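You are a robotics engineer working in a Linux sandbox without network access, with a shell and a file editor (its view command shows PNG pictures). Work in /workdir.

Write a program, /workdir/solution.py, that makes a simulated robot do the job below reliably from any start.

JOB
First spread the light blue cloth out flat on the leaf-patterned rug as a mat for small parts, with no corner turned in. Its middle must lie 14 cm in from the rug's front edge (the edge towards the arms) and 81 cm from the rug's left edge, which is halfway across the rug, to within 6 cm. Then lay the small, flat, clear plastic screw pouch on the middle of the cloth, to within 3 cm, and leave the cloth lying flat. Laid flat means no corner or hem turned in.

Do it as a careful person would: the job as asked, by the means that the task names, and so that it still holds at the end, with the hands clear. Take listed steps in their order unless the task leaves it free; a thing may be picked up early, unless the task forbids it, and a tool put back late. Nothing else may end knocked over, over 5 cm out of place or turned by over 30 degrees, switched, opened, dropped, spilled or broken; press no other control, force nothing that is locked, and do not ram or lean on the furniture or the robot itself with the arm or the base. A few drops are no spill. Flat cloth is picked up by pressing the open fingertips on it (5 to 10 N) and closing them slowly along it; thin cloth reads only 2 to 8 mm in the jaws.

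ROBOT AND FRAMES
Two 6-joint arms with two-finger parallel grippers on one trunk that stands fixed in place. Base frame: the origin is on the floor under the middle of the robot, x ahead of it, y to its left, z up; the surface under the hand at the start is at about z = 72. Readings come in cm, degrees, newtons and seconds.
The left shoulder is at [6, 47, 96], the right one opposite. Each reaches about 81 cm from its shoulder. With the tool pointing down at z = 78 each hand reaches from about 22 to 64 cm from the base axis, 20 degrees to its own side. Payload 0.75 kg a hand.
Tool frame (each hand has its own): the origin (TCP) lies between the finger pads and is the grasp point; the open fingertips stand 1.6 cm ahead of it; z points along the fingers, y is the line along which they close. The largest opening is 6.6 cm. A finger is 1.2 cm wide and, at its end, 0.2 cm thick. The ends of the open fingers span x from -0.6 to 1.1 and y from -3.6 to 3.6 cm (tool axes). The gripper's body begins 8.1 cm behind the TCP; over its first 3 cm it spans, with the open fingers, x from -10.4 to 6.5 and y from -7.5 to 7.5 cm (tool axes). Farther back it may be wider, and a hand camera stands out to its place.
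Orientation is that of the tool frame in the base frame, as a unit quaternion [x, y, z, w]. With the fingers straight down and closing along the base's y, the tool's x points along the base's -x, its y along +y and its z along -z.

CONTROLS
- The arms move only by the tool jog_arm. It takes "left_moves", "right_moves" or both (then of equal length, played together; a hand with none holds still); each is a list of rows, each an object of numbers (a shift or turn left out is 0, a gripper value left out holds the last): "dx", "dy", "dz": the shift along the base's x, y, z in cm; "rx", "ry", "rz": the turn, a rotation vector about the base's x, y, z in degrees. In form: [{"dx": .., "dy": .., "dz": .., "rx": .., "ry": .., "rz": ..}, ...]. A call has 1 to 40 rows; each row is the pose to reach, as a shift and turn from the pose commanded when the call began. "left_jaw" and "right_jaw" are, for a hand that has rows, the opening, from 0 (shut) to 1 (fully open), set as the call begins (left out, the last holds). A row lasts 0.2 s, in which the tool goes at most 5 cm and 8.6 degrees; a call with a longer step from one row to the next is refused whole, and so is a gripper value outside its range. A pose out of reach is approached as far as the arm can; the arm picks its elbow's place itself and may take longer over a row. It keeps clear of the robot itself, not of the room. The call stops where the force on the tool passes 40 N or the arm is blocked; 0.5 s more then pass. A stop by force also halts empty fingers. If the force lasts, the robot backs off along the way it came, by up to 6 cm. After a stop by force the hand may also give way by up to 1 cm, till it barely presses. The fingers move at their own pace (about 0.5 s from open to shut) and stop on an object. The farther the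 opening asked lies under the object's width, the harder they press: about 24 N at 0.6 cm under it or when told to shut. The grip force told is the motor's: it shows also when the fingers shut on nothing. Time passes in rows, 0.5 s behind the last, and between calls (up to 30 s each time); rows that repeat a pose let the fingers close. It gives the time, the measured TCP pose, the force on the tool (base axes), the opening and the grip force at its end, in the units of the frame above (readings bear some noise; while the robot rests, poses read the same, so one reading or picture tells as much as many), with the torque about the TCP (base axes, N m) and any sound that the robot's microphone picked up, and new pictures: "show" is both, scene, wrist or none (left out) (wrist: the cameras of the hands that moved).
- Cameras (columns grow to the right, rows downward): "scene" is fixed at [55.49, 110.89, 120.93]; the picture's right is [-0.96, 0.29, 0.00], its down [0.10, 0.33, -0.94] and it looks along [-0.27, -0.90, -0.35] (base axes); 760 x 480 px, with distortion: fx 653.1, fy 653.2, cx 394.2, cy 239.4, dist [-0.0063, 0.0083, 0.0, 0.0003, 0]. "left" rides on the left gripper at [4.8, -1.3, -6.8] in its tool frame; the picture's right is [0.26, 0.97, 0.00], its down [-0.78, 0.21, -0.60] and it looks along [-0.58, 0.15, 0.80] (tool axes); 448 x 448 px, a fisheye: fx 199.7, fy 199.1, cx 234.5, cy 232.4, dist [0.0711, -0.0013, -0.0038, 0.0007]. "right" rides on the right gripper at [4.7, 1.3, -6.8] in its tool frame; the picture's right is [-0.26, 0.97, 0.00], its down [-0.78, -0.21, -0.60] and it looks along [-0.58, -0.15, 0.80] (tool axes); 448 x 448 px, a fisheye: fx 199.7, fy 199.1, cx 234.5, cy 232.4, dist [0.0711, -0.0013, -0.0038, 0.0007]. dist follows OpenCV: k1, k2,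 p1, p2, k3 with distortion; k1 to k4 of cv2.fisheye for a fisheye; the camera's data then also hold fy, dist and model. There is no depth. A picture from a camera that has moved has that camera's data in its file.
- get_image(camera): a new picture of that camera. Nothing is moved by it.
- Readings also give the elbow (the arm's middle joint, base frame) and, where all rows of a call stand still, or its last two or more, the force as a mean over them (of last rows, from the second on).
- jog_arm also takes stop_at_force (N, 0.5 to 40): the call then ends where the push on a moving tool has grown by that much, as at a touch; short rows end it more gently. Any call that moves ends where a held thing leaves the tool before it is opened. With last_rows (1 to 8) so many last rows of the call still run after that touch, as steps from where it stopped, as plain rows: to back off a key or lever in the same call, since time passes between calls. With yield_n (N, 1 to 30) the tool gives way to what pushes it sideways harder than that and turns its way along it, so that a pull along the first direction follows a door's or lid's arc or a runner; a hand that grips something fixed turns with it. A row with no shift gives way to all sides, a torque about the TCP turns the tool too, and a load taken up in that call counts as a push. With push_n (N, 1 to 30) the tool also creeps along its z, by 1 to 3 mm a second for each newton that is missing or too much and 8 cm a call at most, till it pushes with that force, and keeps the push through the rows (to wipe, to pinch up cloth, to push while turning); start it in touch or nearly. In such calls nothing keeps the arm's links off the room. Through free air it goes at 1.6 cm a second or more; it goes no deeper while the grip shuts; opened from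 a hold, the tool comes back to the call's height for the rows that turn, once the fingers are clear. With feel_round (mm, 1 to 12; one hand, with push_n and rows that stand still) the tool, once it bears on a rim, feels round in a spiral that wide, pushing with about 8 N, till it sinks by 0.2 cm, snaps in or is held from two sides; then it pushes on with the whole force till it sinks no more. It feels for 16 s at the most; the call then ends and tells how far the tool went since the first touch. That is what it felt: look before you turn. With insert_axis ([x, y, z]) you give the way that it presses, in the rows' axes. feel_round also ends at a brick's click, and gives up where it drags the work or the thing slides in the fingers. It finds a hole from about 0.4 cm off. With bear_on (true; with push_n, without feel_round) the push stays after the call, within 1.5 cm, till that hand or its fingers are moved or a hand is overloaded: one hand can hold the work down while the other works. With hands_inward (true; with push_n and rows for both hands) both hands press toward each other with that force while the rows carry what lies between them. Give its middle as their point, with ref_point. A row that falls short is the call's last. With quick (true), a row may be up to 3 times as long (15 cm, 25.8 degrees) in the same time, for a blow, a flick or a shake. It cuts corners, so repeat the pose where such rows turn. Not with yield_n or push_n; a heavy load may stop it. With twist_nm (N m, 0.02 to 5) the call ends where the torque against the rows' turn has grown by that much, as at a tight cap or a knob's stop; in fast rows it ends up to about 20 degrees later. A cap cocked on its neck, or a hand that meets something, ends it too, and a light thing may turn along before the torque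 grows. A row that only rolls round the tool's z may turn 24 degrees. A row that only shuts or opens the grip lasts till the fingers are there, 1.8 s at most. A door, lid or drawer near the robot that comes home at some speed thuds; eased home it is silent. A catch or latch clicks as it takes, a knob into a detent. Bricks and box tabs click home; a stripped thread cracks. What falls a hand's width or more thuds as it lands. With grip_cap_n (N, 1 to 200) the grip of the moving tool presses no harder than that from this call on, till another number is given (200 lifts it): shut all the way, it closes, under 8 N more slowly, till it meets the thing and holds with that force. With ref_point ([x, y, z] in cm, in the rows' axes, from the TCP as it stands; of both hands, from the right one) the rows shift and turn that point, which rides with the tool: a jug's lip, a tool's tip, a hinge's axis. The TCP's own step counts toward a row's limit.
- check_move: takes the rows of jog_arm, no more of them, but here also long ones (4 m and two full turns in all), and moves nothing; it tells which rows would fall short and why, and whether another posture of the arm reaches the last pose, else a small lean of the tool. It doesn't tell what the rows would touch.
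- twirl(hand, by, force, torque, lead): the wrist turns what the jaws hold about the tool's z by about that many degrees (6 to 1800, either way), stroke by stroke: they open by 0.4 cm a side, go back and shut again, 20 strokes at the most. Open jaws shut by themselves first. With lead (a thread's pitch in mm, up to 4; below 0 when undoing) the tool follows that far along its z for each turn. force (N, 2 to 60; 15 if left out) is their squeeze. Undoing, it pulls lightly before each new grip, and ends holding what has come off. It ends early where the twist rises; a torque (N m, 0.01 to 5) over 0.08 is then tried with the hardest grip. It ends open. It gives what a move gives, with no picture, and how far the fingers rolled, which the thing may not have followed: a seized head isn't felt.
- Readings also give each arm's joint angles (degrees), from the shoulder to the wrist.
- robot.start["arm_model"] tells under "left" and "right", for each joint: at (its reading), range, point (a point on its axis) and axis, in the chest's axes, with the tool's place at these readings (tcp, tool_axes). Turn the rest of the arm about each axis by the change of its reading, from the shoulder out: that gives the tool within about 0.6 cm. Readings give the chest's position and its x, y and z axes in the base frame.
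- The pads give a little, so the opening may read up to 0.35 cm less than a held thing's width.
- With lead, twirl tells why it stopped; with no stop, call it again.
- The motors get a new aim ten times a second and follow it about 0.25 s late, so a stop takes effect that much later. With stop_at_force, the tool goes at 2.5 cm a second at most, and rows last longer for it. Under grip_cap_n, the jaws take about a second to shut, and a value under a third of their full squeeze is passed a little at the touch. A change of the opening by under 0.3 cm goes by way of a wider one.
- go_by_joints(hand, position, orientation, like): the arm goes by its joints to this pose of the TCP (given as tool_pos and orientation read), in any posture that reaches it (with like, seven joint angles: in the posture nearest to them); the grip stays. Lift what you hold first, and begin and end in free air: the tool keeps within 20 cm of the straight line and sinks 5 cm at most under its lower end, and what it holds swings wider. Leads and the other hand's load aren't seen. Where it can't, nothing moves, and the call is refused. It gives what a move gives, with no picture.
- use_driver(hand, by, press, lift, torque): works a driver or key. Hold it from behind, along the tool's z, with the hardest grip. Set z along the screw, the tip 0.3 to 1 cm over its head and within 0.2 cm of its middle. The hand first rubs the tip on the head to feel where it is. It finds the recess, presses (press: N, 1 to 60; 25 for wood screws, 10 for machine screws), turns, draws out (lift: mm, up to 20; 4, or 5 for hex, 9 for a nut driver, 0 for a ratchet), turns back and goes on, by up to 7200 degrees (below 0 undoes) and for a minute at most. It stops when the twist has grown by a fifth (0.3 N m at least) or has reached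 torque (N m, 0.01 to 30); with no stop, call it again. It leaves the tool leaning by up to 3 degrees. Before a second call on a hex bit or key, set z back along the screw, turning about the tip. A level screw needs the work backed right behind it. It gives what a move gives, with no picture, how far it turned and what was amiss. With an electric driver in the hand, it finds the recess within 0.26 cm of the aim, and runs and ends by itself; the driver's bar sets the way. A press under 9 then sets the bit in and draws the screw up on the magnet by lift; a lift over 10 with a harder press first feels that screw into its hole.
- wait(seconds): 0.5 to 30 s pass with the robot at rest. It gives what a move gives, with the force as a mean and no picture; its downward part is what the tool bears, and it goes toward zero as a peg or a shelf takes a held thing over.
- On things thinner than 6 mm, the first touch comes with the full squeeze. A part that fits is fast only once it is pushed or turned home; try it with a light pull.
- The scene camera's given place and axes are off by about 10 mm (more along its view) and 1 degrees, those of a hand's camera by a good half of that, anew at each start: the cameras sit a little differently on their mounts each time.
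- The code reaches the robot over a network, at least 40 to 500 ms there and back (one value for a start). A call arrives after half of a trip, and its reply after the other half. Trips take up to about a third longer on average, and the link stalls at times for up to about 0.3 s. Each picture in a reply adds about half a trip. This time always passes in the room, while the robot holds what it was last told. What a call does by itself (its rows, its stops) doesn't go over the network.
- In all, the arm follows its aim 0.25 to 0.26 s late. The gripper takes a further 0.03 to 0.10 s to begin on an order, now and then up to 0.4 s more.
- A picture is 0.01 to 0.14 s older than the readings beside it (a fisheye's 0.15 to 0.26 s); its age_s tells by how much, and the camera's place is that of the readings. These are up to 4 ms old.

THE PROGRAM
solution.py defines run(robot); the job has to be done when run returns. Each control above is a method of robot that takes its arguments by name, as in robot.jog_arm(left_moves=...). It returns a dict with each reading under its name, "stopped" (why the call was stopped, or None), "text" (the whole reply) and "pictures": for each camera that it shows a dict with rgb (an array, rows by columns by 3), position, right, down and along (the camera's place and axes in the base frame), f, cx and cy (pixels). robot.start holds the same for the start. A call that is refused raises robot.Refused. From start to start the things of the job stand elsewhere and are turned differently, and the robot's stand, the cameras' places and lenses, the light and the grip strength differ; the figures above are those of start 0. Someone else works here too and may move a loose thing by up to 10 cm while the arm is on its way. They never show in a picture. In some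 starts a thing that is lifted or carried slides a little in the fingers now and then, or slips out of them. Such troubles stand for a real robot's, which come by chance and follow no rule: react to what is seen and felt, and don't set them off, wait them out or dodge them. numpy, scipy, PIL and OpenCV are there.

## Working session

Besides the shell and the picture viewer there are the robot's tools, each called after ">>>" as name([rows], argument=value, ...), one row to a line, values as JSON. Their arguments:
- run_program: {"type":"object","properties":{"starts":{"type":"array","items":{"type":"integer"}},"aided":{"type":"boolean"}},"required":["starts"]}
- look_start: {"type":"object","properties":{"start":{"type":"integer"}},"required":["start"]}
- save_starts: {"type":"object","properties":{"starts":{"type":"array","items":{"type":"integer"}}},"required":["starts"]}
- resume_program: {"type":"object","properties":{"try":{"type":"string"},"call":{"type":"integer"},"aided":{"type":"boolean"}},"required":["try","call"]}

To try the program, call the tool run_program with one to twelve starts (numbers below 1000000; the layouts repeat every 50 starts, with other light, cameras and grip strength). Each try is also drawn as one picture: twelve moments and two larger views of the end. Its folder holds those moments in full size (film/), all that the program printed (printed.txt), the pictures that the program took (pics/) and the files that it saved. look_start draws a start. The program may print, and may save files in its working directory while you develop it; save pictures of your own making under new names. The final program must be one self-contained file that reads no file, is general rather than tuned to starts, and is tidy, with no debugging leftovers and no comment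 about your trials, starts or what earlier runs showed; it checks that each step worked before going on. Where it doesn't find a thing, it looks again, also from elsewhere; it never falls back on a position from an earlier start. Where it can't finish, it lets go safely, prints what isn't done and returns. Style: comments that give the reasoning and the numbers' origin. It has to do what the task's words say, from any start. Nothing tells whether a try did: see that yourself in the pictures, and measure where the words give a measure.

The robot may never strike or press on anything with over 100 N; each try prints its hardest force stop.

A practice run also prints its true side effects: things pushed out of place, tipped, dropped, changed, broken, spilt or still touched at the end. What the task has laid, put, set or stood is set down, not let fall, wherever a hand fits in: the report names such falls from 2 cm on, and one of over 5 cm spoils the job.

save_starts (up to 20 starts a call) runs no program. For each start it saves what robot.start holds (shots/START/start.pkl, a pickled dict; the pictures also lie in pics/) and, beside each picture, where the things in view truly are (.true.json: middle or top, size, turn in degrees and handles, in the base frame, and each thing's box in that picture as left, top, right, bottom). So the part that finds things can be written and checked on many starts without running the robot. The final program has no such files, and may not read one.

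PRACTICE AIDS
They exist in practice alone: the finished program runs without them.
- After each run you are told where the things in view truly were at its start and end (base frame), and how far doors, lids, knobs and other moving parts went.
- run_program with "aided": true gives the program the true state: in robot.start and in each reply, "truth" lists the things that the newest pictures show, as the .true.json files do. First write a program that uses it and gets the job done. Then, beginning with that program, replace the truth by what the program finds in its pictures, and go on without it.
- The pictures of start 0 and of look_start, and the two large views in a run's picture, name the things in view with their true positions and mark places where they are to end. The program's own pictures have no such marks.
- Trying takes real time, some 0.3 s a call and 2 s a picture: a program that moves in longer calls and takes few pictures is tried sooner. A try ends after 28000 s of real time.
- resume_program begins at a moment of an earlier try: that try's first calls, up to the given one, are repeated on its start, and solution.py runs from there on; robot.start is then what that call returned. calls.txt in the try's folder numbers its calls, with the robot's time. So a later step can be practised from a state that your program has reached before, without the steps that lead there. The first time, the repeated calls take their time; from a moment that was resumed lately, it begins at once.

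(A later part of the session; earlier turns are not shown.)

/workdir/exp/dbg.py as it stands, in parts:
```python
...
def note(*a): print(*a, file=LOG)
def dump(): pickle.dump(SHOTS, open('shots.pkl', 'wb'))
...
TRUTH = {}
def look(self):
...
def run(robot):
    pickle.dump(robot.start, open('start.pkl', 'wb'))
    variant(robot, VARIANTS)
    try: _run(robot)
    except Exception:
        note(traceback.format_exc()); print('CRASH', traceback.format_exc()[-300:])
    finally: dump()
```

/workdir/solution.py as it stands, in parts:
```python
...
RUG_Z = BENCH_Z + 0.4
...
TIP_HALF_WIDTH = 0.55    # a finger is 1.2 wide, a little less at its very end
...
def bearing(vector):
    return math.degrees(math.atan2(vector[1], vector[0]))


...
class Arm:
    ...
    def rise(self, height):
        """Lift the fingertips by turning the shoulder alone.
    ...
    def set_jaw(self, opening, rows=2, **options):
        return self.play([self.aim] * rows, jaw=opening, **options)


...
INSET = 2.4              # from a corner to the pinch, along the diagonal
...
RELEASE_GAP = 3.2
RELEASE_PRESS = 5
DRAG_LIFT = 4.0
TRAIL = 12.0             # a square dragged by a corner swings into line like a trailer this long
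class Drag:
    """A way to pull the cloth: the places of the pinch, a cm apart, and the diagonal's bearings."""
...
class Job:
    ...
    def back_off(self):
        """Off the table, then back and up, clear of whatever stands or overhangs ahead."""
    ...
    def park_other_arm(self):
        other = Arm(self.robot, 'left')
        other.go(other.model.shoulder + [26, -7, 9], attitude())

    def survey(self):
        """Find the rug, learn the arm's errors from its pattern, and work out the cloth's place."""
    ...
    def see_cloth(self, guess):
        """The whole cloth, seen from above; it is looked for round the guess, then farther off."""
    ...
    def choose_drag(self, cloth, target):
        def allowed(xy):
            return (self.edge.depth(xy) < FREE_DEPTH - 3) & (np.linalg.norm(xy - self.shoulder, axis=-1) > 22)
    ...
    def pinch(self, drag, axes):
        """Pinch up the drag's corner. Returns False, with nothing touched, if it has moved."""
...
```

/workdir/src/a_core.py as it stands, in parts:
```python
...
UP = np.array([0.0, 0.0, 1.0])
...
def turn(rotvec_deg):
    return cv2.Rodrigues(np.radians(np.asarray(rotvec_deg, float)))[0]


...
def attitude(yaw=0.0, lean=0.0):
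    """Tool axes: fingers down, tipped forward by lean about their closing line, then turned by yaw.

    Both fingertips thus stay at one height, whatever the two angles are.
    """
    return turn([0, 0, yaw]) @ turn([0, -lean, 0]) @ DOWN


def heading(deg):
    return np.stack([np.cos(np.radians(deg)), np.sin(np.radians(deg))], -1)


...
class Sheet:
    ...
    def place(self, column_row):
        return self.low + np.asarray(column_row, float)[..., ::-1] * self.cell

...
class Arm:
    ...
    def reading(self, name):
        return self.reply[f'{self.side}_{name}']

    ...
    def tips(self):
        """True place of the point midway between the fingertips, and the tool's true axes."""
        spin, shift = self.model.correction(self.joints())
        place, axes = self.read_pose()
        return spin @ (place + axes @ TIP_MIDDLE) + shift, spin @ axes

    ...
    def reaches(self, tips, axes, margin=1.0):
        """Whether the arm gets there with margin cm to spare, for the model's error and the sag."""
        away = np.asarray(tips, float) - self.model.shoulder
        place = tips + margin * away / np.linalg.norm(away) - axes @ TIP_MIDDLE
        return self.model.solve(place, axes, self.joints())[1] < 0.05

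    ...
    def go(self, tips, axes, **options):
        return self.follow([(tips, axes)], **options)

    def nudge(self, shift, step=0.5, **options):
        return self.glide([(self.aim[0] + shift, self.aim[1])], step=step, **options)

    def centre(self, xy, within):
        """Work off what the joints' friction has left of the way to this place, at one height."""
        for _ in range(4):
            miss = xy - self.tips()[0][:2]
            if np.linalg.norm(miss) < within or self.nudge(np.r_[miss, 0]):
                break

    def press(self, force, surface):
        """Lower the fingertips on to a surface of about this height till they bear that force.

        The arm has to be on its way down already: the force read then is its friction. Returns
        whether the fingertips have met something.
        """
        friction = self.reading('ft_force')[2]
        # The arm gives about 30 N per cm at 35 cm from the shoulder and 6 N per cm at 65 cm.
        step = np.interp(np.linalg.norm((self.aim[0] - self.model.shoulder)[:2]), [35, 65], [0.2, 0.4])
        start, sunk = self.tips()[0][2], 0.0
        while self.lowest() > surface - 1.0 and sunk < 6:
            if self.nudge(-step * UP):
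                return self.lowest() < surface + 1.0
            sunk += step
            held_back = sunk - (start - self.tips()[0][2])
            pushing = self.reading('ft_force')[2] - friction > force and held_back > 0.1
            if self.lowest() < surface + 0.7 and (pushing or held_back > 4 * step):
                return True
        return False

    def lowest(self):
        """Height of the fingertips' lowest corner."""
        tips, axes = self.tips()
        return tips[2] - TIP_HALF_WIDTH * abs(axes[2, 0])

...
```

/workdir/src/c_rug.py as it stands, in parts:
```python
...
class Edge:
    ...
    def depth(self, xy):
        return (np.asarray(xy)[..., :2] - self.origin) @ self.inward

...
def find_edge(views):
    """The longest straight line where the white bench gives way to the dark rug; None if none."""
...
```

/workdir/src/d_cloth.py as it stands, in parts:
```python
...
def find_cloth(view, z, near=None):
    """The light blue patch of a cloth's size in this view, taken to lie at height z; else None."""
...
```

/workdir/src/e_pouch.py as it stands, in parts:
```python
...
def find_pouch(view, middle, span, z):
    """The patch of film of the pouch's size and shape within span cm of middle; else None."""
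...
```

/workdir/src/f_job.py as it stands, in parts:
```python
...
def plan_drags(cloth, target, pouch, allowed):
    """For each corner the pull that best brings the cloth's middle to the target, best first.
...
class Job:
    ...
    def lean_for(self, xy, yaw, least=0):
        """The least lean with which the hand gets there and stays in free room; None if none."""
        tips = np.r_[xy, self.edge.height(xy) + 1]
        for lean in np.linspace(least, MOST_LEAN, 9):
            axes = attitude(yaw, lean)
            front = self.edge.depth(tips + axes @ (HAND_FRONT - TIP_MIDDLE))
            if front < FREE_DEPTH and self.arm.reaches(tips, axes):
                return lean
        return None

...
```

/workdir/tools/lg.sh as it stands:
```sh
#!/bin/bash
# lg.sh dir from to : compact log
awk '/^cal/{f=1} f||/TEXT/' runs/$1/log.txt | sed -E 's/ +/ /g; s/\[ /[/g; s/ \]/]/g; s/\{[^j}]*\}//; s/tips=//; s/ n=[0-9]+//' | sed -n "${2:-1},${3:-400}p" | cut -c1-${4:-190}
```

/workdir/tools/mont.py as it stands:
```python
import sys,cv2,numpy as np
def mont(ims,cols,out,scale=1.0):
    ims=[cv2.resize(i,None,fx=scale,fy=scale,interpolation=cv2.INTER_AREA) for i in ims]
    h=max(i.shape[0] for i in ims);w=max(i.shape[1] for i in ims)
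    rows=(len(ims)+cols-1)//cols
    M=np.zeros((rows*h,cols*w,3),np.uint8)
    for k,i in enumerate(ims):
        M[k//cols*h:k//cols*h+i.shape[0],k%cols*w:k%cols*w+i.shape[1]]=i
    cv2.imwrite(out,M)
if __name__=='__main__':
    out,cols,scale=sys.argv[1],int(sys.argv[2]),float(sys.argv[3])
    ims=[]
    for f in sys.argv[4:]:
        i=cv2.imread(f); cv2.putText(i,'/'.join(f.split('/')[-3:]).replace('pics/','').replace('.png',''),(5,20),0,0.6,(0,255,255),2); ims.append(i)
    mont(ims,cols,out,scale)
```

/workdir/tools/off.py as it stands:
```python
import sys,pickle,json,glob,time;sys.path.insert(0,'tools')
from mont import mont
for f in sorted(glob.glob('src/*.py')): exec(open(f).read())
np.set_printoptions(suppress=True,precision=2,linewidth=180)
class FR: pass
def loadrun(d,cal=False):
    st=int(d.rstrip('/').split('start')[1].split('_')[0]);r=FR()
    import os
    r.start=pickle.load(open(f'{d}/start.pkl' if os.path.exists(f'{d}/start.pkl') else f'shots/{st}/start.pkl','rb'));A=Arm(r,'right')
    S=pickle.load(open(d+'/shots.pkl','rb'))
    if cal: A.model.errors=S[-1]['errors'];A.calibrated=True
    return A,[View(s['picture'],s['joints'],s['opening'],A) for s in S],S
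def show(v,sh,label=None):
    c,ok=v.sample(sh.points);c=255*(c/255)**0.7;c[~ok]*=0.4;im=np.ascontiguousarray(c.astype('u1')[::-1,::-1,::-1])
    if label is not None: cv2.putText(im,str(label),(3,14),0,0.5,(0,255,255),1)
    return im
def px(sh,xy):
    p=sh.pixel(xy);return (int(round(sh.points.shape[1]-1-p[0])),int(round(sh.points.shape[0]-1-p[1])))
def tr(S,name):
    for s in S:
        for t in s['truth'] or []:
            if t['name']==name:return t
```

View /workdir/view/a.png

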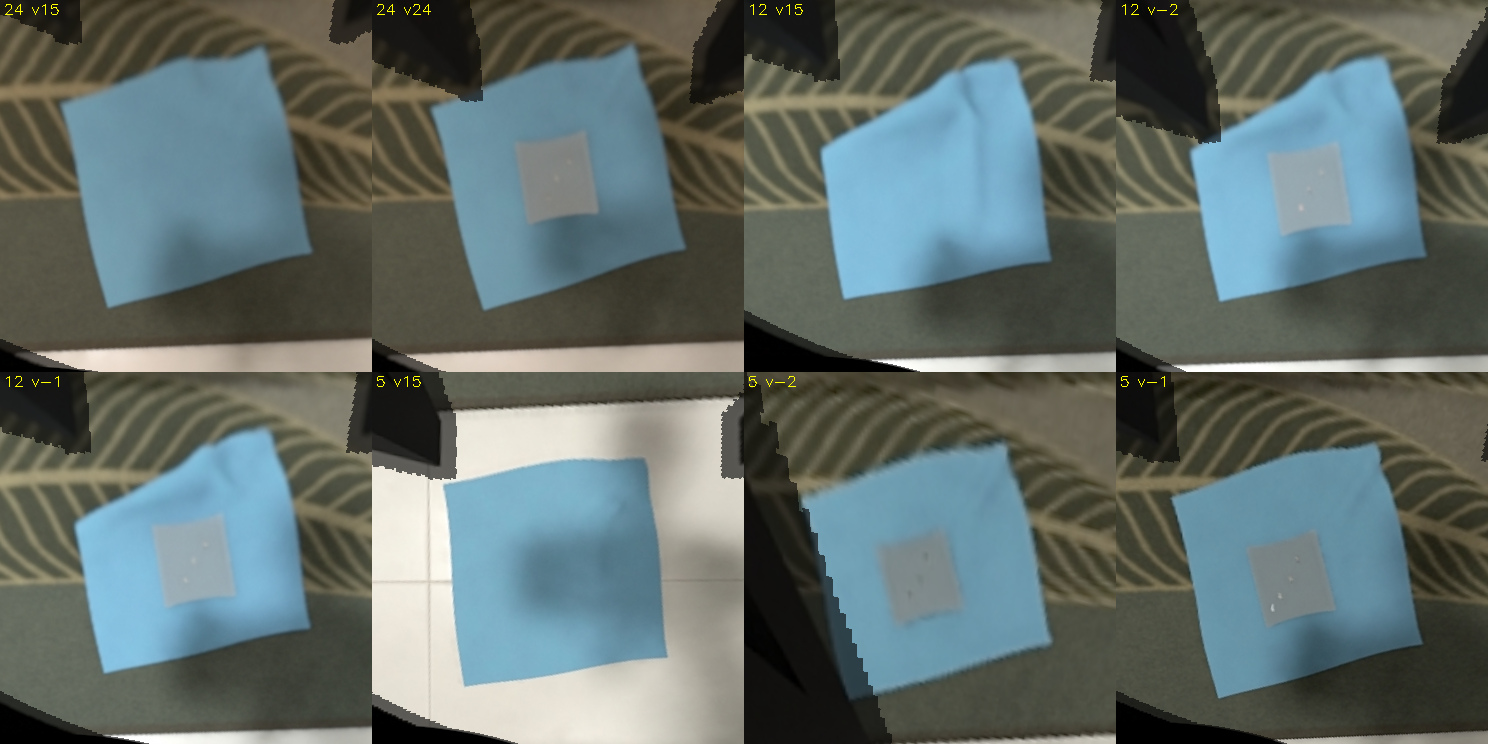

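```bash
cd /workdir && python3 - <<'E'
s=open('src/a_core.py').read()
i=s.index("    def press(self, force, surface):");j=s.index("    def lowest(self):")
s=s[:i]+'''    def give(self):
        """cm by which the soft joints give per newton: 0.014 at 21 cm from the shoulder, 0.15 at 69."""
        return (np.linalg.norm((self.aim[0] - self.model.shoulder)[:2]) / 175) ** 2

    def press(self, force, surface):
        """Lower the fingertips on to a surface of about this height till they bear that force.

        The arm has to be on its way down already: the force read then is its friction. Returns
        whether the fingertips have met something.
        """
        friction, fine = self.reading('ft_force')[2], np.clip(4 * self.give(), 0.08, 0.4)
        held_back = 0.0
        for _ in range(25):
            before = self.lowest()
            step = max(fine, min((before - surface - 0.3) / 2, 0.6))
            if self.nudge(-step * UP):
                return self.lowest() < surface + 1.0
            held_back = max(held_back + step - (before - self.lowest()), 0)
            borne = max(self.reading('ft_force')[2] - friction, held_back / self.give() - 10)
            if borne > force and self.lowest() < surface + 0.6:
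                return True
            if self.lowest() < surface - 1.0:
                break
        return False

'''+s[j:]
s=s.replace('''        for _ in range(4):
            missing, lever = goal - self.tips()[0][2], self.aim[0] - self.model.shoulder
            if missing < 0.3:
                break
            spin = turn(hinge * math.degrees(missing / np.cross(hinge, lever)[2]))
''','''        for _ in range(3):
            missing, lever = goal - self.tips()[0][2], self.aim[0] - self.model.shoulder
            if missing < 0.3:
                break
            # Nothing rises till the motor has turned from pushing to pulling with some 8 N.
            missing += max(self.reading('ft_force')[2] + 8, 0) * 1.3 * self.give()
            spin = turn(hinge * math.degrees(missing / np.cross(hinge, lever)[2]))
''')
open('src/a_core.py','w').write(s)
s=open('src/f_job.py').read()
s=s.replace("self.arm.reaches(tips, axes):","self.arm.reaches(tips, axes, 0.5):")
open('src/f_job.py','w').write(s)
s=open('exp/dbg.py').read()
s=s.replace("    finally: dump()","""    finally:
        dump()
        if QUIET and JOBS:
            a = JOBS[0].arm; a.go(np.r_[JOBS[0].shoulder + [30, 0], 88], attitude()); a.go(np.r_[JOBS[0].shoulder + [24, 0], 78], attitude(0, -25))
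QUIET = True; JOBS = []; _init = Job.__init__
def init(self, robot): _init(self, robot); JOBS.append(self)
Job.__init__ = init""")
open('exp/dbg.py','w').write(s)
E
cat > tools/t17.py <<'E'
exec(open('tools/off.py').read())
A,V,S=loadrun('runs/010_start13',True);A.reply={'right_joint angles':[10,40,0,40,0,60,0]}
for yaw in (-40,-30,-20,-10,10):
  for lean in (0,20,30,38):
    x=55.
    while A.reaches(np.array([x,-35,73.4]),attitude(yaw,lean),0):x+=.25
    print(yaw,lean,x,end=' | ')
  print()
for st in (12,24):
    A,V,S=loadrun(f'runs/010_start{st}',True);e=find_edge(V[:9]);c=find_cloth(V[9],72.2);P=find_pouch(V[6],V[6].place[:2],35,72) or find_pouch(V[5],V[5].place[:2],35,72)
    g={12:[64.31,-39.77],24:[59.65,-39.29]}[st]
    d=plan_drags(c,g-1.5*e.inward,P,lambda xy:e.depth(xy)<19)[0];print(d.bearings[::2].round())
    m=d.places-7.8*heading(d.bearings);print(e.depth(m+10.3*heading(d.bearings+90))[::2].round(1))
E
python3 tools/t17.py
```

```text
-40 0 64.5 | -40 20 68.5 | -40 30 70.0 | -40 38 70.75 | 
-30 0 64.25 | -30 20 69.5 | -30 30 71.5 | -30 38 72.75 | 
-20 0 64.25 | -20 20 70.5 | -20 30 72.75 | -20 38 74.5 | 
-10 0 64.25 | -10 20 71.0 | -10 30 73.75 | -10 38 75.5 | 
10 0 64.25 | 10 20 71.5 | 10 30 74.5 | 10 38 76.5 | 
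[-42. -40. -38. -35. -33. -31. -28. -26. -24. -21. -19. -17. -17. -21. -24.]
[-5.2 -4.  -2.7 -1.4 -0.1  1.3  2.6  4.1  5.5  6.9  8.4  9.9 11.8 14.1 16.2]
[-42. -39. -35. -32. -28. -25. -22. -18. -15. -11. -12. -16. -21. -25. -30. -34.]
[-5.1 -4.1 -2.9 -1.8 -0.6  0.6  1.9  3.1  4.4  5.6  7.5  9.9 12.2 14.5 16.6 18.5]
```

```bash
cd /workdir && cat > exp/e7.py <<'E'
CORNER=-45; STEER=[(35,12),(-35,17)]; FINE=2; SPEED=0.8
def plan_drags(cloth, target, pouch, allowed):
    corner = cloth.corners[np.argmax(cloth.corners @ heading(CORNER))]
    b = [bearing(corner - cloth.middle)]; p = [corner - INSET * heading(b[0])]
    for skew, n in STEER:
        for _ in range(n):
            if allowed(p[-1]): p.append(p[-1] + heading(b[-1] + skew)); b.append(b[-1] + math.degrees(math.sin(math.radians(skew)) / TRAIL))
    return [Drag(corner, np.array(p), np.array(b), 0)]
def corners(job):
    t = TRUTH['microfibre cloth']; c = np.array(t['corners']); o = job.off
    return ' '.join(f'({job.edge.depth(k[:2] + o):.1f},{k[1]-job.y0:.1f},{k[2]-72:.1f})' for k in c) + f" top {t['top_z']-72:.1f} sides {np.linalg.norm(c - np.roll(c, 1, 0), axis=1).round(1)}"
def drag_cloth(self, cloth, target):
    arm = self.arm; self.off = cloth.middle - TRUTH['microfibre cloth']['centre'][:2]; self.y0 = TRUTH['microfibre cloth']['centre'][1]
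    drag, yaws, lean = self.choose_drag(cloth, target)
    self.pinch(drag, attitude(yaws[0], lean))
    last = len(drag.places) - 1
    low = RUG_Z + 0.2 + TIP_HALF_WIDTH * math.sin(math.radians(lean))
    path = [(np.r_[xy, low + min(DRAG_LIFT, 1.2 + 0.9 * k, 0.9 + 0.5 * (last - k))], attitude(yaw, lean)) for k, (xy, yaw) in enumerate(zip(drag.places, yaws))]
    arm.rise(0.8)
    for k in list(range(FINE, last, FINE)) + [last]:
        arm.go(*path[k], step=SPEED); arm.look(); note('C', k, round(drag.bearings[k]), f'h{arm.lowest()-72:.1f}', corners(self))
    arm.press(RELEASE_PRESS, 72.6)
    for part in (0.4, 0.7, 1): arm.set_jaw(part * RELEASE_GAP)
    self.back_off(); self.see_cloth(self.goal); note('C end', corners(self))
def _run(robot):
    job = Job(robot); job.park_other_arm(); job.survey()
    drag_cloth(job, job.see_cloth(job.cloth.middle), job.goal)
VARIANTS = {2: dict(STEER=[(35,8),(-10,22)]), 11: dict(STEER=[(14,18),(0,12)]), 17: dict(STEER=[(45,16),(-35,18)]), 27: dict(STEER=[(14,18),(0,12)], DRAG_LIFT=7),
            29: dict(CORNER=45, STEER=[(-45,26),(-10,14)]), 31: dict(CORNER=45, STEER=[(-45,26),(-10,14)], DRAG_LIFT=7)}
E
cat src/*.py exp/dbg.py exp/e7.py > solution.py
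```

```text
(no output)
```

>>> run_program(starts=[2,11,17,27,29,31], aided=true)

```text
start 2: the program ran to its end; ended at 126 s after 78 calls; force stops 0; side effects: none; picture: runs/011_start2/film.png
truly, at the start (base frame, cm): microfibre cloth middle [37.2, -23.2, 72.1]; rug front top [61.0, -22.0, 72.4], turned -90.0 degrees; screw bag middle [36.1, -54.9, 72.2], turned -31.0 degrees; blue brush middle [27.0, 36.3, 72.3], turned -82.0 degrees; alcohol pad middle [39.0, 35.0, 73.4], turned -90.0 degrees; plastic spudger middle [31.0, 36.0, 72.2], turned -94.0 degrees; dropper cap middle [69.3, 13.8, 78.9], turned 0.0 degrees
truly, at the end (base frame, cm): microfibre cloth middle [61.3, -37.2, 72.5]; rug front top [61.0, -22.0, 72.4], turned -90.0 degrees; screw bag middle [36.1, -54.9, 72.2], turned -31.0 degrees; alcohol pad middle [39.0, 35.0, 73.4], turned -90.0 degrees; plastic spudger middle [31.0, 36.0, 72.2], turned -94.0 degrees; blue brush middle [27.0, 36.3, 72.3], turned -82.0 degrees; computer mouse middle [65.4, -65.9, 74.1], turned -94.0 degrees; star pillow middle [56.3, 59.5, 75.5]
truly, parts that move: laptop lid turns from 0 (shut) to 130 (open) degrees: -0 at the start, -0 to -0 on the way, -0 at the end; board power button slides from 0 (shut) to 1 (open) mm: -0 at the start, -0 to -0 on the way, -0 at the end; front fan screw turns from 0 (shut) to 1800 (open) degrees: -0 at the start, -0 to -0 on the way, -0 at the end; near controller right stick turns from -22 (shut) to 22 (open) degrees: -0 at the start, -0 to -0 on the way, -0 at the end; right fan screw turns from 0 (shut) to 1800 (open) degrees: -0 at the start, -0 to -0 on the way, -0 at the end

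start 11: the program ran to its end; ended at 131 s after 78 calls; force stops 0; side effects: none; picture: runs/011_start11/film.png
truly, at the start (base frame, cm): microfibre cloth middle [37.2, -23.2, 72.1]; screw bag middle [33.2, -59.5, 72.2], turned 153.0 degrees; alcohol pad middle [39.0, 35.0, 73.4], turned -90.0 degrees; dropper cap middle [69.3, 13.8, 78.9], turned 0.0 degrees; plastic spudger middle [31.0, 36.0, 72.2], turned -94.0 degrees; blue brush middle [27.0, 36.3, 72.3], turned -82.0 degrees; oil bottle middle [69.3, 13.8, 75.5], turned 0.0 degrees
truly, at the end (base frame, cm): microfibre cloth middle [61.5, -35.5, 72.5]; screw bag middle [33.2, -59.5, 72.2], turned 153.0 degrees; alcohol pad middle [39.0, 35.0, 73.4], turned -90.0 degrees; plastic spudger middle [31.0, 36.0, 72.2], turned -94.0 degrees; blue brush middle [27.0, 36.3, 72.3], turned -82.0 degrees; computer mouse middle [65.4, -65.9, 74.1], turned -94.0 degrees; star pillow middle [56.3, 59.5, 75.5]
truly, parts that move: laptop lid turns from 0 (shut) to 130 (open) degrees: -0 at the start, -0 to -0 on the way, -0 at the end; board power button slides from 0 (shut) to 1 (open) mm: -0 at the start, -0 to -0 on the way, -0 at the end; front fan screw turns from 0 (shut) to 1800 (open) degrees: -0 at the start, -0 to -0 on the way, -0 at the end; right fan screw turns from 0 (shut) to 1800 (open) degrees: -0 at the start, -0 to -0 on the way, -0 at the end; near controller right stick turns from -22 (shut) to 22 (open) degrees: -0 at the start, -0 to -0 on the way, -0 at the end; near controller left stick turns from -22 (shut) to 22 (open) degrees: -0 at the start, -0 to -0 on the way, -0 at the end; fan rotor turns from 0 (shut) to 360 (open) degrees: -0 at the start, -0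 to -0 on the way, -0 at the end

start 17: the program ran to its end; ended at 110 s after 82 calls; force stops 0; side effects: none; picture: runs/011_start17/film.png
truly, at the start (base frame, cm): microfibre cloth middle [37.2, -23.2, 72.1]; rug front top [61.0, -22.0, 72.4], turned -90.0 degrees; screw bag middle [32.0, -67.2, 72.2], turned -51.0 degrees; dropper cap middle [69.3, 13.8, 78.9], turned 0.0 degrees; oil bottle middle [69.3, 13.8, 75.5], turned 0.0 degrees; alcohol pad middle [39.0, 35.0, 73.4], turned -90.0 degrees; memory module middle [84.4, -38.6, 91.6], turned -88.0 degrees; computer mouse middle [65.4, -65.9, 74.1], turned -94.0 degrees; blue brush middle [27.0, 36.3, 72.3], turned -82.0 degrees; plastic spudger middle [31.0, 36.0, 72.2], turned -94.0 degrees; laptop lid middle [84.3, -31.4, 89.9], turned to -0.0 degrees (shut 0.0, open 130.0)
truly, at the end (base frame, cm): microfibre cloth middle [62.4, -29.3, 72.5]; rug front top [61.0, -22.0, 72.4], turned -90.0 degrees; screw bag middle [32.0, -67.2, 72.2], turned -51.0 degrees; alcohol pad middle [39.0, 35.0, 73.4], turned -90.0 degrees; plastic spudger middle [31.0, 36.0, 72.2], turned -94.0 degrees; blue brush middle [27.0, 36.3, 72.3], turned -82.0 degrees; computer mouse middle [65.4, -65.9, 74.1], turned -94.0 degrees; star pillow middle [56.3, 59.5, 75.5]
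truly, parts that move: laptop lid turns from 0 (shut) to 130 (open) degrees: -0 at the start, -0 to -0 on the way, -0 at the end; near controller right stick turns from -22 (shut) to 22 (open) degrees: -0 at the start, -0 to -0 on the way, -0 at the end; near controller left stick turns from -22 (shut) to 22 (open) degrees: -0 at the start, -0 to -0 on the way, -0 at the end

start 27: the program ran to its end; ended at 109 s after 75 calls; force stops 0; side effects: none; picture: runs/011_start27/film.png
truly, at the start (base frame, cm): microfibre cloth middle [37.2, -23.2, 72.1]; screw bag middle [33.8, -48.0, 72.2], turned 84.0 degrees; computer mouse middle [65.4, -65.9, 74.1], turned -94.0 degrees
truly, at the end (base frame, cm): microfibre cloth middle [61.9, -34.9, 72.5]; screw bag middle [33.8, -48.0, 72.2], turned 84.0 degrees; alcohol pad middle [39.0, 35.0, 73.4], turned -90.0 degrees; plastic spudger middle [31.0, 36.0, 72.2], turned -94.0 degrees; blue brush middle [27.0, 36.3, 72.3], turned -82.0 degrees; computer mouse middle [65.4, -65.9, 74.1], turned -94.0 degrees; star pillow middle [56.3, 59.5, 75.5]
truly, parts that move: laptop lid turns from 0 (shut) to 130 (open) degrees: -0 at the start, -0 to -0 on the way, -0 at the end; board power button slides from 0 (shut) to 1 (open) mm: -0 at the start, -0 to -0 on the way, -0 at the end; front fan screw turns from 0 (shut) to 1800 (open) degrees: -0 at the start, -0 to -0 on the way, -0 at the end; right fan screw turns from 0 (shut) to 1800 (open) degrees: -0 at the start, -0 to -0 on the way, -0 at the end; near controller right stick turns from -22 (shut) to 22 (open) degrees: -0 at the start, -0 to -0 on the way, -0 at the end; near controller left stick turns from -22 (shut) to 22 (open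) degrees: -0 at the start, -0 to -0 on the way, -0 at the end; fan rotor turns from 0 (shut) to 360 (open) degrees: -0 at the start, -0 to -0 on the way, -0 at the end
solution.py:1005: RuntimeWarning: invalid value encountered in arccos
  note(f"    t={self.reply['time']:.0f} n={len(poses)} tips={p} low={self.lowest():.2f} lean={np.degrees(np.arccos(-a[2,2])):.0f} roll={np.degrees(np.arcsin(a[2,1])):.1f} yaw={bearing(a[:2,1])-90:.0f} lag={rp-self.aim[0]} F={np.array(self.reading('ft_force'))} w={self.opening()} {t or ''} {r or ''}")

start 29: the program ran to its end; ended at 121 s after 91 calls; force stops 0; side effects: none; picture: runs/011_start29/film.png
truly, at the start (base frame, cm): microfibre cloth middle [37.2, -23.2, 72.1]; rug front top [61.0, -22.0, 72.4], turned -90.0 degrees; screw bag middle [38.8, -49.3, 72.2], turned -49.0 degrees; laptop lid middle [84.3, -31.3, 89.9], turned to -0.0 degrees (shut 0.0, open 130.0); memory module middle [84.4, -38.5, 91.6], turned -88.0 degrees; laptop middle [84.7, -31.3, 91.3], turned -88.0 degrees
truly, at the end (base frame, cm): microfibre cloth middle [65.1, -37.2, 72.6]; rug front top [61.0, -22.0, 72.4], turned -90.0 degrees; screw bag middle [38.8, -49.3, 72.2], turned -49.0 degrees; alcohol pad middle [39.0, 35.0, 73.4], turned -90.0 degrees; plastic spudger middle [31.0, 36.0, 72.2], turned -94.0 degrees; blue brush middle [27.0, 36.3, 72.3], turned -82.0 degrees; computer mouse middle [65.4, -65.9, 74.1], turned -94.0 degrees; star pillow middle [56.3, 59.5, 75.5]
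truly, parts that move: laptop lid turns from 0 (shut) to 130 (open) degrees: -0 at the start, -0 to -0 on the way, -0 at the end; near controller right stick turns from -22 (shut) to 22 (open) degrees: -0 at the start, -0 to -0 on the way, -0 at the end; near controller left stick turns from -22 (shut) to 22 (open) degrees: -0 at the start, -0 to -0 on the way, -0 at the end

start 31: the program ran to its end; ended at 111 s after 85 calls; force stops 0; side effects: none; picture: runs/011_start31/film.png
truly, at the start (base frame, cm): microfibre cloth middle [37.2, -23.2, 72.1]; rug front top [61.0, -22.0, 72.4], turned -90.0 degrees; screw bag middle [40.0, -49.8, 72.2], turned -80.0 degrees; computer mouse middle [65.4, -65.9, 74.1], turned -94.0 degrees; memory module middle [84.4, -38.5, 91.6], turned -88.0 degrees
truly, at the end (base frame, cm): microfibre cloth middle [65.2, -37.7, 72.8]; rug front top [61.0, -22.0, 72.4], turned -90.0 degrees; screw bag middle [40.0, -49.8, 72.2], turned -80.0 degrees; alcohol pad middle [39.0, 35.0, 73.4], turned -90.0 degrees; plastic spudger middle [31.0, 36.0, 72.2], turned -94.0 degrees; blue brush middle [27.0, 36.3, 72.3], turned -82.0 degrees; computer mouse middle [65.4, -65.9, 74.1], turned -94.0 degrees; star pillow middle [56.3, 59.5, 75.5]
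truly, parts that move: laptop lid turns from 0 (shut) to 130 (open) degrees: -0 at the start, -0 to -0 on the way, -0 at the end; near controller right stick turns from -22 (shut) to 22 (open) degrees: -0 at the start, -0 to -0 on the way, -0 at the end; near controller left stick turns from -22 (shut) to 22 (open) degrees: -0 at the start, -0 to -0 on the way, -0 at the end
```

```bash
cd /workdir; for s in 2 11 17 27 29 31; do grep -h "^VARIANT\|^C \|^drag\|Error\|Unfin" runs/011_start$s/log.txt | sed -E 's/ +/ /g' | awk '!/^C [0-9]/ || ($2<=20 || $2%6==0)'; done
```

```text
VARIANT {'STEER': [(35, 8), (-10, 22)]}
drag [ 44.13 -28.53] 0 31 [ 67.74 -39.52] [-40.1 -36.43] [-30.1 -26.43] 33.25
C 2 -35 h2.7 (-3.6,-7.2,2.9) (-4.1,6.5,0.1) (-18.7,5.4,0.1) (-16.9,-9.0,0.2) top 3.3 sides [13.6 14.1 14.6 14.7]
C 4 -29 h3.4 (-2.0,-7.3,3.6) (-3.3,5.9,0.1) (-18.0,3.9,0.1) (-14.8,-10.2,0.2) top 4.1 sides [13.4 13.8 14.7 14.7]
C 6 -24 h3.9 (0.2,-6.7,4.1) (-2.7,6.0,0.1) (-17.2,2.2,0.1) (-11.8,-11.1,0.2) top 4.6 sides [13.2 13.8 14.7 14.7]
C 8 -18 h4.8 (2.7,-6.1,5.0) (-1.5,5.9,0.1) (-15.5,0.3,0.1) (-8.1,-11.8,0.2) top 5.5 sides [12.8 13.9 14.7 14.6]
C 10 -20 h4.8 (4.4,-6.9,5.0) (-0.1,5.2,0.4) (-13.9,-0.8,0.1) (-6.2,-12.8,0.2) top 5.5 sides [12.8 14. 14.7 14.6]
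C 12 -22 h4.8 (6.0,-7.8,5.0) (1.4,4.4,0.5) (-12.2,-1.7,0.1) (-4.5,-13.6,0.2) top 5.5 sides [12.7 14.1 14.6 14.6]
C 14 -23 h4.7 (7.6,-9.0,4.9) (3.3,3.3,0.5) (-10.6,-2.4,0.1) (-3.3,-14.6,0.2) top 5.4 sides [12.8 14. 14.7 14.6]
C 16 -25 h4.7 (9.1,-10.1,4.8) (5.0,2.4,0.5) (-9.0,-3.0,0.1) (-2.1,-15.5,0.3) top 5.3 sides [13. 14.1 14.7 14.7]
C 18 -26 h4.7 (10.6,-11.3,4.8) (6.8,1.3,0.5) (-7.3,-3.7,0.1) (-0.8,-16.4,0.5) top 5.3 sides [13. 14.1 14.7 14.7]
C 20 -28 h4.5 (12.1,-12.6,4.7) (8.6,0.1,0.5) (-5.7,-4.3,0.1) (0.5,-17.2,0.6) top 5.2 sides [13. 14.1 14.7 14.7]
C 24 -31 h4.5 (14.9,-15.3,4.6) (12.2,-2.3,0.5) (-2.2,-5.7,0.1) (2.9,-19.1,0.6) top 5.1 sides [13. 14.1 14.6 14.7]
C 30 -36 h1.3 (18.8,-19.3,1.3) (16.6,-5.3,0.5) (1.9,-8.1,0.5) (5.2,-22.2,0.6) top 1.8 sides [13.7 14.4 14.8 14.7]
C end (19.0,-19.6,0.8) (16.8,-5.3,0.5) (2.2,-8.2,0.5) (4.7,-22.6,0.6) top 1.0 sides [14.4 14.6 14.7 14.8]
VARIANT {'STEER': [(14, 18), (0, 12)]}
drag [ 44.7 -31.1] 0 29 [ 69.11 -39.12] [-43. -22.21] [-33. -12.21] 38.0
C 2 -41 h2.6 (-3.9,-7.6,3.0) (-4.1,5.7,0.1) (-18.8,6.0,0.1) (-17.5,-8.7,0.2) top 3.0 sides [13.9 13.6 14.7 14.8]
C 4 -38 h3.4 (-2.4,-8.7,3.8) (-2.9,4.3,0.1) (-17.6,4.2,0.1) (-15.8,-10.4,0.2) top 3.8 sides [13.9 13.5 14.7 14.8]
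C 6 -36 h3.6 (-0.6,-9.4,4.0) (-1.9,3.5,0.1) (-16.7,2.3,0.1) (-13.5,-12.1,0.2) top 4.0 sides [13.7 13.6 14.7 14.8]
C 8 -34 h4.2 (1.6,-9.8,4.6) (-0.9,2.9,0.1) (-15.4,0.2,0.1) (-10.6,-13.6,0.2) top 4.6 sides [13.5 13.8 14.7 14.7]
C 10 -31 h4.4 (3.5,-10.3,4.9) (-0.1,2.2,0.5) (-14.2,-1.6,0.1) (-8.0,-14.8,0.2) top 4.9 sides [13.2 13.8 14.6 14.7]
C 12 -29 h4.4 (5.6,-10.7,4.9) (1.2,1.5,0.5) (-12.7,-3.2,0.1) (-5.7,-16.0,0.2) top 4.9 sides [13.3 13.8 14.7 14.7]
C 14 -27 h4.4 (7.6,-11.1,4.9) (2.6,1.0,0.5) (-11.2,-4.5,0.1) (-3.6,-16.9,0.2) top 4.9 sides [13.4 13.9 14.8 14.6]
C 16 -25 h4.4 (9.6,-11.4,4.9) (4.1,0.4,0.5) (-9.4,-5.5,0.1) (-1.5,-17.7,0.3) top 4.9 sides [13.5 13.8 14.6 14.6]
C 18 -22 h4.4 (11.7,-11.6,4.9) (5.7,0.0,0.5) (-7.6,-6.4,0.1) (0.8,-18.3,0.6) top 4.9 sides [13.4 13.9 14.7 14.7]
C 20 -22 h4.3 (13.5,-12.2,4.8) (7.6,-0.6,0.5) (-5.8,-6.9,0.1) (2.5,-18.9,0.6) top 4.8 sides [13.5 13.8 14.7 14.7]
C 24 -22 h3.1 (17.2,-13.6,3.6) (11.0,-1.6,0.5) (-2.4,-7.7,0.1) (5.5,-20.1,0.6) top 3.6 sides [13.6 13.9 14.6 14.8]
C end (21.3,-15.4,0.9) (14.9,-2.5,0.5) (1.6,-9.0,0.5) (8.3,-22.0,0.6) top 0.9 sides [14.5 14.5 14.7 14.8]
VARIANT {'STEER': [(45, 16), (-35, 18)]}
drag [ 45.97 -30.55] 0 35 [ 69.81 -34.32] [-42.21 -37.48] [-32.21 -27.48] 38.0
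C 2 -35 h2.7 (-3.5,-7.5,3.4) (-4.1,6.1,0.1) (-18.8,5.3,0.1) (-16.4,-9.2,0.2) top 3.4 sides [13.4 14. 14.7 14.8]
C 4 -29 h3.4 (-1.8,-7.2,4.1) (-3.4,5.9,0.1) (-18.1,3.9,0.1) (-14.1,-10.1,0.2) top 4.1 sides [13.2 13.8 14.7 14.6]
C 6 -22 h3.7 (0.5,-6.3,4.4) (-3.1,6.3,0.1) (-17.3,2.3,0.1) (-11.3,-10.9,0.2) top 4.4 sides [13.2 13.9 14.7 14.7]
C 8 -15 h4.4 (2.6,-5.0,5.2) (-2.4,6.6,0.1) (-16.2,0.9,0.1) (-7.9,-11.0,0.2) top 5.2 sides [12.9 13.7 14.7 14.7]
C 10 -8 h4.6 (4.4,-3.7,5.3) (-2.1,7.1,0.1) (-15.0,-0.3,0.1) (-5.0,-10.8,0.2) top 5.3 sides [12.7 13.8 14.7 14.7]
C 12 -2 h4.6 (6.2,-2.1,5.2) (-1.9,7.8,0.1) (-13.5,-1.4,0.1) (-2.3,-10.5,0.2) top 5.2 sides [12.8 13.9 14.6 14.7]
C 14 5 h4.5 (7.6,-0.4,5.0) (-1.7,8.5,0.1) (-12.1,-2.0,0.1) (0.1,-9.8,0.6) top 5.0 sides [12.7 13.9 14.6 14.7]
C 16 12 h4.4 (9.0,1.6,4.9) (-1.4,9.3,0.1) (-10.5,-2.5,0.1) (2.5,-8.7,0.6) top 4.9 sides [12.8 14. 14.7 14.6]
C 18 6 h4.6 (10.8,0.5,5.1) (1.5,9.5,0.5) (-9.0,-1.0,0.1) (3.3,-8.7,0.6) top 5.1 sides [12.6 13.9 14.6 14.7]
C 20 1 h4.4 (12.5,-0.6,5.0) (4.2,9.3,0.5) (-7.4,0.0,0.1) (3.8,-9.0,0.6) top 5.0 sides [12.7 13.9 14.6 14.5]
C 24 -10 h4.4 (15.4,-3.5,4.9) (9.2,7.9,0.5) (-4.0,1.1,0.1) (5.3,-10.1,0.6) top 4.9 sides [12.7 13.8 14.7 14.7]
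C 30 -27 h3.1 (18.7,-8.5,3.5) (15.2,4.7,0.5) (0.8,1.2,0.5) (6.5,-12.2,0.6) top 3.6 sides [13. 14.1 14.7 14.7]
C end (20.7,-12.1,1.0) (18.9,2.2,0.5) (4.3,0.1,0.5) (6.5,-14.4,0.6) top 1.1 sides [14.3 14.5 14.7 14.7]
VARIANT {'STEER': [(14, 18), (0, 12)], 'DRAG_LIFT': 7}
drag [ 44.65 -30. ] 0 29 [ 69.25 -37.41] [-41.55 -20.76] [-31.55 -10.76] 38.0
C 2 -39 h2.7 (-3.7,-7.8,3.5) (-3.7,5.4,0.1) (-18.4,5.7,0.1) (-16.9,-8.9,0.2) top 3.5 sides [13.7 13.6 14.7 14.7]
C 4 -37 h4.3 (-2.1,-8.8,5.1) (-2.1,3.6,0.1) (-16.8,3.8,0.1) (-14.7,-10.6,0.2) top 5.1 sides [13.5 13.4 14.7 14.6]
C 6 -35 h5.9 (-0.3,-9.4,6.7) (-0.3,1.9,0.1) (-15.0,1.8,0.1) (-11.5,-12.2,0.1) top 6.7 sides [13.2 13.1 14.7 14.6]
C 8 -32 h6.4 (1.6,-9.9,7.2) (-0.3,1.1,0.3) (-14.8,-1.0,0.1) (-8.3,-13.7,0.1) top 7.2 sides [12.7 13.2 14.7 14.5]
C 10 -30 h7.3 (3.7,-10.3,8.1) (1.6,0.3,0.5) (-12.9,-2.7,0.1) (-4.9,-14.5,0.1) top 8.1 sides [12.4 13.3 14.7 14.5]
C 12 -28 h7.5 (5.8,-10.7,8.4) (3.3,-0.5,0.5) (-11.0,-4.1,0.1) (-2.1,-15.0,0.1) top 8.4 sides [12.2 13.2 14.7 14.3]
C 14 -25 h7.5 (7.9,-10.9,8.3) (5.0,-1.1,0.5) (-9.4,-4.7,0.1) (-0.8,-16.0,0.4) top 8.3 sides [12.7 13. 14.7 14.4]
C 16 -23 h7.4 (9.8,-11.3,8.2) (6.4,-1.3,0.5) (-7.8,-5.5,0.1) (1.0,-16.5,0.5) top 8.2 sides [12.7 13.2 14.7 14.3]
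C 18 -21 h6.3 (11.8,-11.5,7.1) (7.3,-1.2,0.5) (-6.6,-6.2,0.1) (2.3,-17.3,0.6) top 7.1 sides [12.7 13.1 14.7 14.5]
C 20 -21 h5.3 (13.7,-12.1,6.1) (8.5,-1.1,0.5) (-5.2,-6.7,0.1) (3.4,-18.1,0.6) top 6.1 sides [12.9 13.5 14.7 14.6]
C 24 -21 h3.2 (17.3,-13.4,3.9) (11.5,-1.6,0.5) (-2.1,-7.5,0.1) (5.7,-19.6,0.6) top 3.9 sides [13.4 13.8 14.6 14.6]
C end (21.3,-14.9,1.2) (15.1,-2.1,0.5) (1.7,-8.5,0.5) (8.3,-21.5,0.6) top 1.2 sides [14.4 14.5 14.7 14.8]
VARIANT {'CORNER': 45, 'STEER': [(-45, 26), (-10, 14)]}
drag [ 43.89 -16.22] 0 41 [ 69.31 -43.62] [ 49.68 -49.71] [ 59.68 -39.71] 33.25
C 2 43 h2.2 (-4.7,7.4,0.7) (-15.7,9.9,0.1) (-19.2,-4.5,0.2) (-4.9,-6.6,0.1) top 2.5 sides [14. 11.4 14.7 14.6]
C 4 36 h3.1 (-1.8,6.2,1.8) (-12.8,11.1,0.1) (-18.3,-2.7,0.2) (-4.4,-6.6,0.1) top 3.4 sides [13.1 12.3 14.7 14.5]
C 6 29 h4.2 (0.5,5.6,2.5) (-8.6,12.2,0.1) (-16.3,-0.6,0.2) (-3.2,-6.3,0.1) top 4.6 sides [12.6 11.7 14.8 14.5]
C 8 23 h4.8 (2.5,5.5,3.1) (-5.1,12.7,0.1) (-14.5,1.1,0.2) (-2.3,-6.3,0.1) top 5.1 sides [13. 11. 14.7 14.4]
C 10 16 h4.8 (4.6,4.2,3.1) (-2.2,12.7,0.1) (-12.8,2.3,0.2) (-2.0,-6.6,0.1) top 5.1 sides [12.9 11.4 14.7 14.2]
C 12 9 h4.8 (6.3,3.0,3.0) (0.3,12.2,0.5) (-11.3,3.0,0.2) (-1.9,-6.9,0.1) top 5.1 sides [13. 11.4 14.7 13.9]
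C 14 2 h4.7 (7.7,1.3,3.0) (2.8,11.4,0.5) (-9.8,3.4,0.2) (-2.3,-7.0,0.8) top 5.0 sides [13. 11.6 14.8 13. ]
C 16 -4 h4.8 (8.9,-0.3,3.0) (5.1,10.3,0.5) (-8.2,3.6,0.2) (-2.7,-7.1,1.6) top 5.1 sides [13.3 11.6 14.7 12.3]
C 18 -11 h4.9 (10.2,-2.0,3.0) (7.3,8.9,0.5) (-6.5,3.3,0.2) (-1.7,-8.1,0.6) top 5.1 sides [13.5 11.6 14.8 12.5]
C 20 -18 h4.8 (11.1,-4.0,3.0) (9.0,7.4,0.5) (-5.1,3.0,0.2) (-1.8,-8.1,0.9) top 5.1 sides [13.6 11.9 14.7 11.7]
C 24 -31 h4.8 (12.2,-8.1,2.9) (12.8,3.4,0.5) (-1.9,2.5,0.2) (-1.7,-8.4,1.4) top 5.1 sides [14. 11.8 14.7 11. ]
C 30 -41 h4.7 (17.3,-1.9,0.5) (2.7,-0.3,0.6) (1.1,-11.2,1.3) (14.8,-13.2,2.8) top 4.9 sides [11.7 14.8 11. 14. ]
C 36 -46 h3.4 (21.2,-6.5,0.5) (6.8,-3.9,0.6) (4.5,-14.7,1.2) (17.9,-18.3,1.7) top 3.7 sides [12.2 14.7 11. 14. ]
C end (23.7,-8.5,0.5) (9.1,-6.7,0.6) (7.2,-17.5,1.2) (21.4,-20.0,0.7) top 1.5 sides [11.7 14.7 10.9 14.4]
VARIANT {'CORNER': 45, 'STEER': [(-45, 26), (-10, 14)], 'DRAG_LIFT': 7}
drag [ 44.16 -15.16] 0 41 [ 70.26 -41.91] [ 51.12 -48.27] [ 61.12 -38.27] 33.25
C 2 44 h2.0 (-3.9,6.4,0.3) (-15.6,9.5,0.1) (-18.9,-5.1,0.2) (-4.4,-5.8,0.1) top 2.7 sides [12.2 12.3 14.8 14.5]
C 4 38 h3.6 (-1.8,5.9,1.8) (-11.8,11.1,0.1) (-17.8,-2.6,0.2) (-3.9,-5.6,0.1) top 4.1 sides [11.7 11.6 14.7 14.4]
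C 6 31 h5.4 (0.7,4.4,4.3) (-7.1,11.9,0.1) (-16.0,-0.3,0.2) (-2.8,-4.8,0.1) top 5.9 sides [10.5 11.9 14.8 14.2]
C 8 24 h6.7 (2.8,4.2,5.3) (-2.8,12.2,0.1) (-13.6,1.6,0.2) (-1.0,-3.9,0.1) top 7.2 sides [10.2 11.3 14.8 14. ]
C 10 17 h7.5 (4.7,3.3,6.3) (1.1,11.7,0.6) (-11.3,3.1,0.2) (-6.4,-2.6,1.0) top 8.0 sides [13.4 10.9 14.7 7.8]
C 12 11 h7.5 (6.3,2.3,6.0) (3.4,11.0,0.5) (-9.6,3.6,0.2) (0.1,-4.4,0.5) top 7.9 sides [10.4 10.8 14.7 13. ]
C 14 4 h7.5 (7.8,0.7,6.1) (5.6,10.1,0.5) (-8.0,3.8,0.2) (0.8,-5.0,0.5) top 7.9 sides [10.4 11.3 14.7 12.8]
C 16 -3 h7.4 (9.2,-0.8,6.0) (8.0,8.6,0.5) (-6.3,4.3,0.2) (2.0,-6.0,0.5) top 7.8 sides [10.3 11. 14.7 13.6]
C 18 -10 h7.3 (10.3,-2.5,6.0) (10.0,7.0,0.5) (-4.6,4.4,0.2) (2.2,-6.8,0.5) top 7.8 sides [10.5 11. 14.7 13.4]
C 20 -16 h7.4 (11.1,-4.3,5.9) (12.0,5.2,0.5) (-2.8,4.2,0.2) (2.7,-7.8,0.5) top 7.9 sides [10.5 10.9 14.8 13.5]
C 24 -30 h7.3 (14.7,0.9,0.5) (0.4,3.6,0.5) (2.6,-8.9,0.5) (12.7,-7.1,5.7) top 7.6 sides [ 9.7 14.7 12.8 11.4]
C 30 -40 h6.2 (17.7,-3.3,0.5) (3.4,-0.3,0.5) (4.0,-13.0,0.5) (15.4,-12.4,4.4) top 6.6 sides [10.1 14.8 12.8 12.1]
C 36 -45 h3.0 (20.4,-5.6,0.5) (5.8,-4.4,0.6) (5.3,-16.4,0.5) (18.0,-17.7,0.5) top 3.4 sides [12.2 14.6 12. 12.9]
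C end (21.2,-19.0,0.5) (22.5,-7.3,0.5) (7.6,-8.5,0.6) (8.5,-19.4,0.5) top 2.5 sides [12.7 11.7 14.8 11. ]
```

```bash
cd /workdir && tools/lg.sh 010_start12 | grep -B1 "shot 1[0123] " | grep "^ t=" | cut -c1-130; cat > tools/t18.py <<'E'
exec(open('tools/off.py').read())
ims=[]
for st in (12,24):
    A,V,S=loadrun(f'runs/010_start{st}',True)
    for k in (11,12,13):
        ims.append(cv2.cvtColor(V[k].rgb,cv2.COLOR_RGB2BGR))
        print(st,k,tr(S[k:],'microfibre cloth')['corners'])
mont(ims,3,'view/a.png',0.8)
E
python3 tools/t18.py
```

```text
 t=52 [43.34 -33.78 76.01] low=75.67 lean=39 roll=0.2 yaw=-32 lag=[-0.02 -0.06 0.31] F=[0.5 0.8 6.2] w=1.6 {'jaw': 1.6} 
 t=77 [48.37 -34.19 75.79] low=75.46 lean=37 roll=-1.1 yaw=-16 lag=[-0.92 -0.42 -1.12] F=[-3.9 0.3 -5.2] w=0.09 
 t=83 [59.84 -35.89 76.86] low=76.53 lean=38 roll=0.1 yaw=-10 lag=[-0.39 0.03 -0.07] F=[-10.7 -3.7 6.6] w=0.09 
 t=88 [68.87 -43.55 73.4] low=73.06 lean=38 roll=-0.1 yaw=-23 lag=[-0.47 0.13 -0.43] F=[-18.2 -3.4 6.2] w=0.11 
12 11 [[49.7, -35.5, 75.7], [46.7, -22.6, 72.1], [32.3, -25.6, 72.1], [37.4, -39.4, 72.2]]
12 12 [[61.4, -36.9, 76.5], [53.4, -25.4, 73.3], [43.2, -29.3, 72.1], [50.1, -42.3, 72.6]]
12 13 [[70.3, -44.2, 72.6], [64.4, -31.6, 72.8], [54.0, -32.1, 72.5], [56.4, -46.7, 72.6]]
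24 11 [[44.7, -36.7, 77.0], [42.2, -24.6, 72.1], [27.6, -26.3, 72.1], [32.5, -40.1, 72.2]]
24 12 [[57.2, -35.7, 77.5], [49.7, -25.8, 72.5], [37.3, -33.8, 72.1], [47.7, -44.1, 72.6]]
24 13 [[65.0, -44.5, 74.1], [61.6, -31.2, 72.5], [47.2, -34.2, 72.5], [51.8, -48.2, 72.6]]
```

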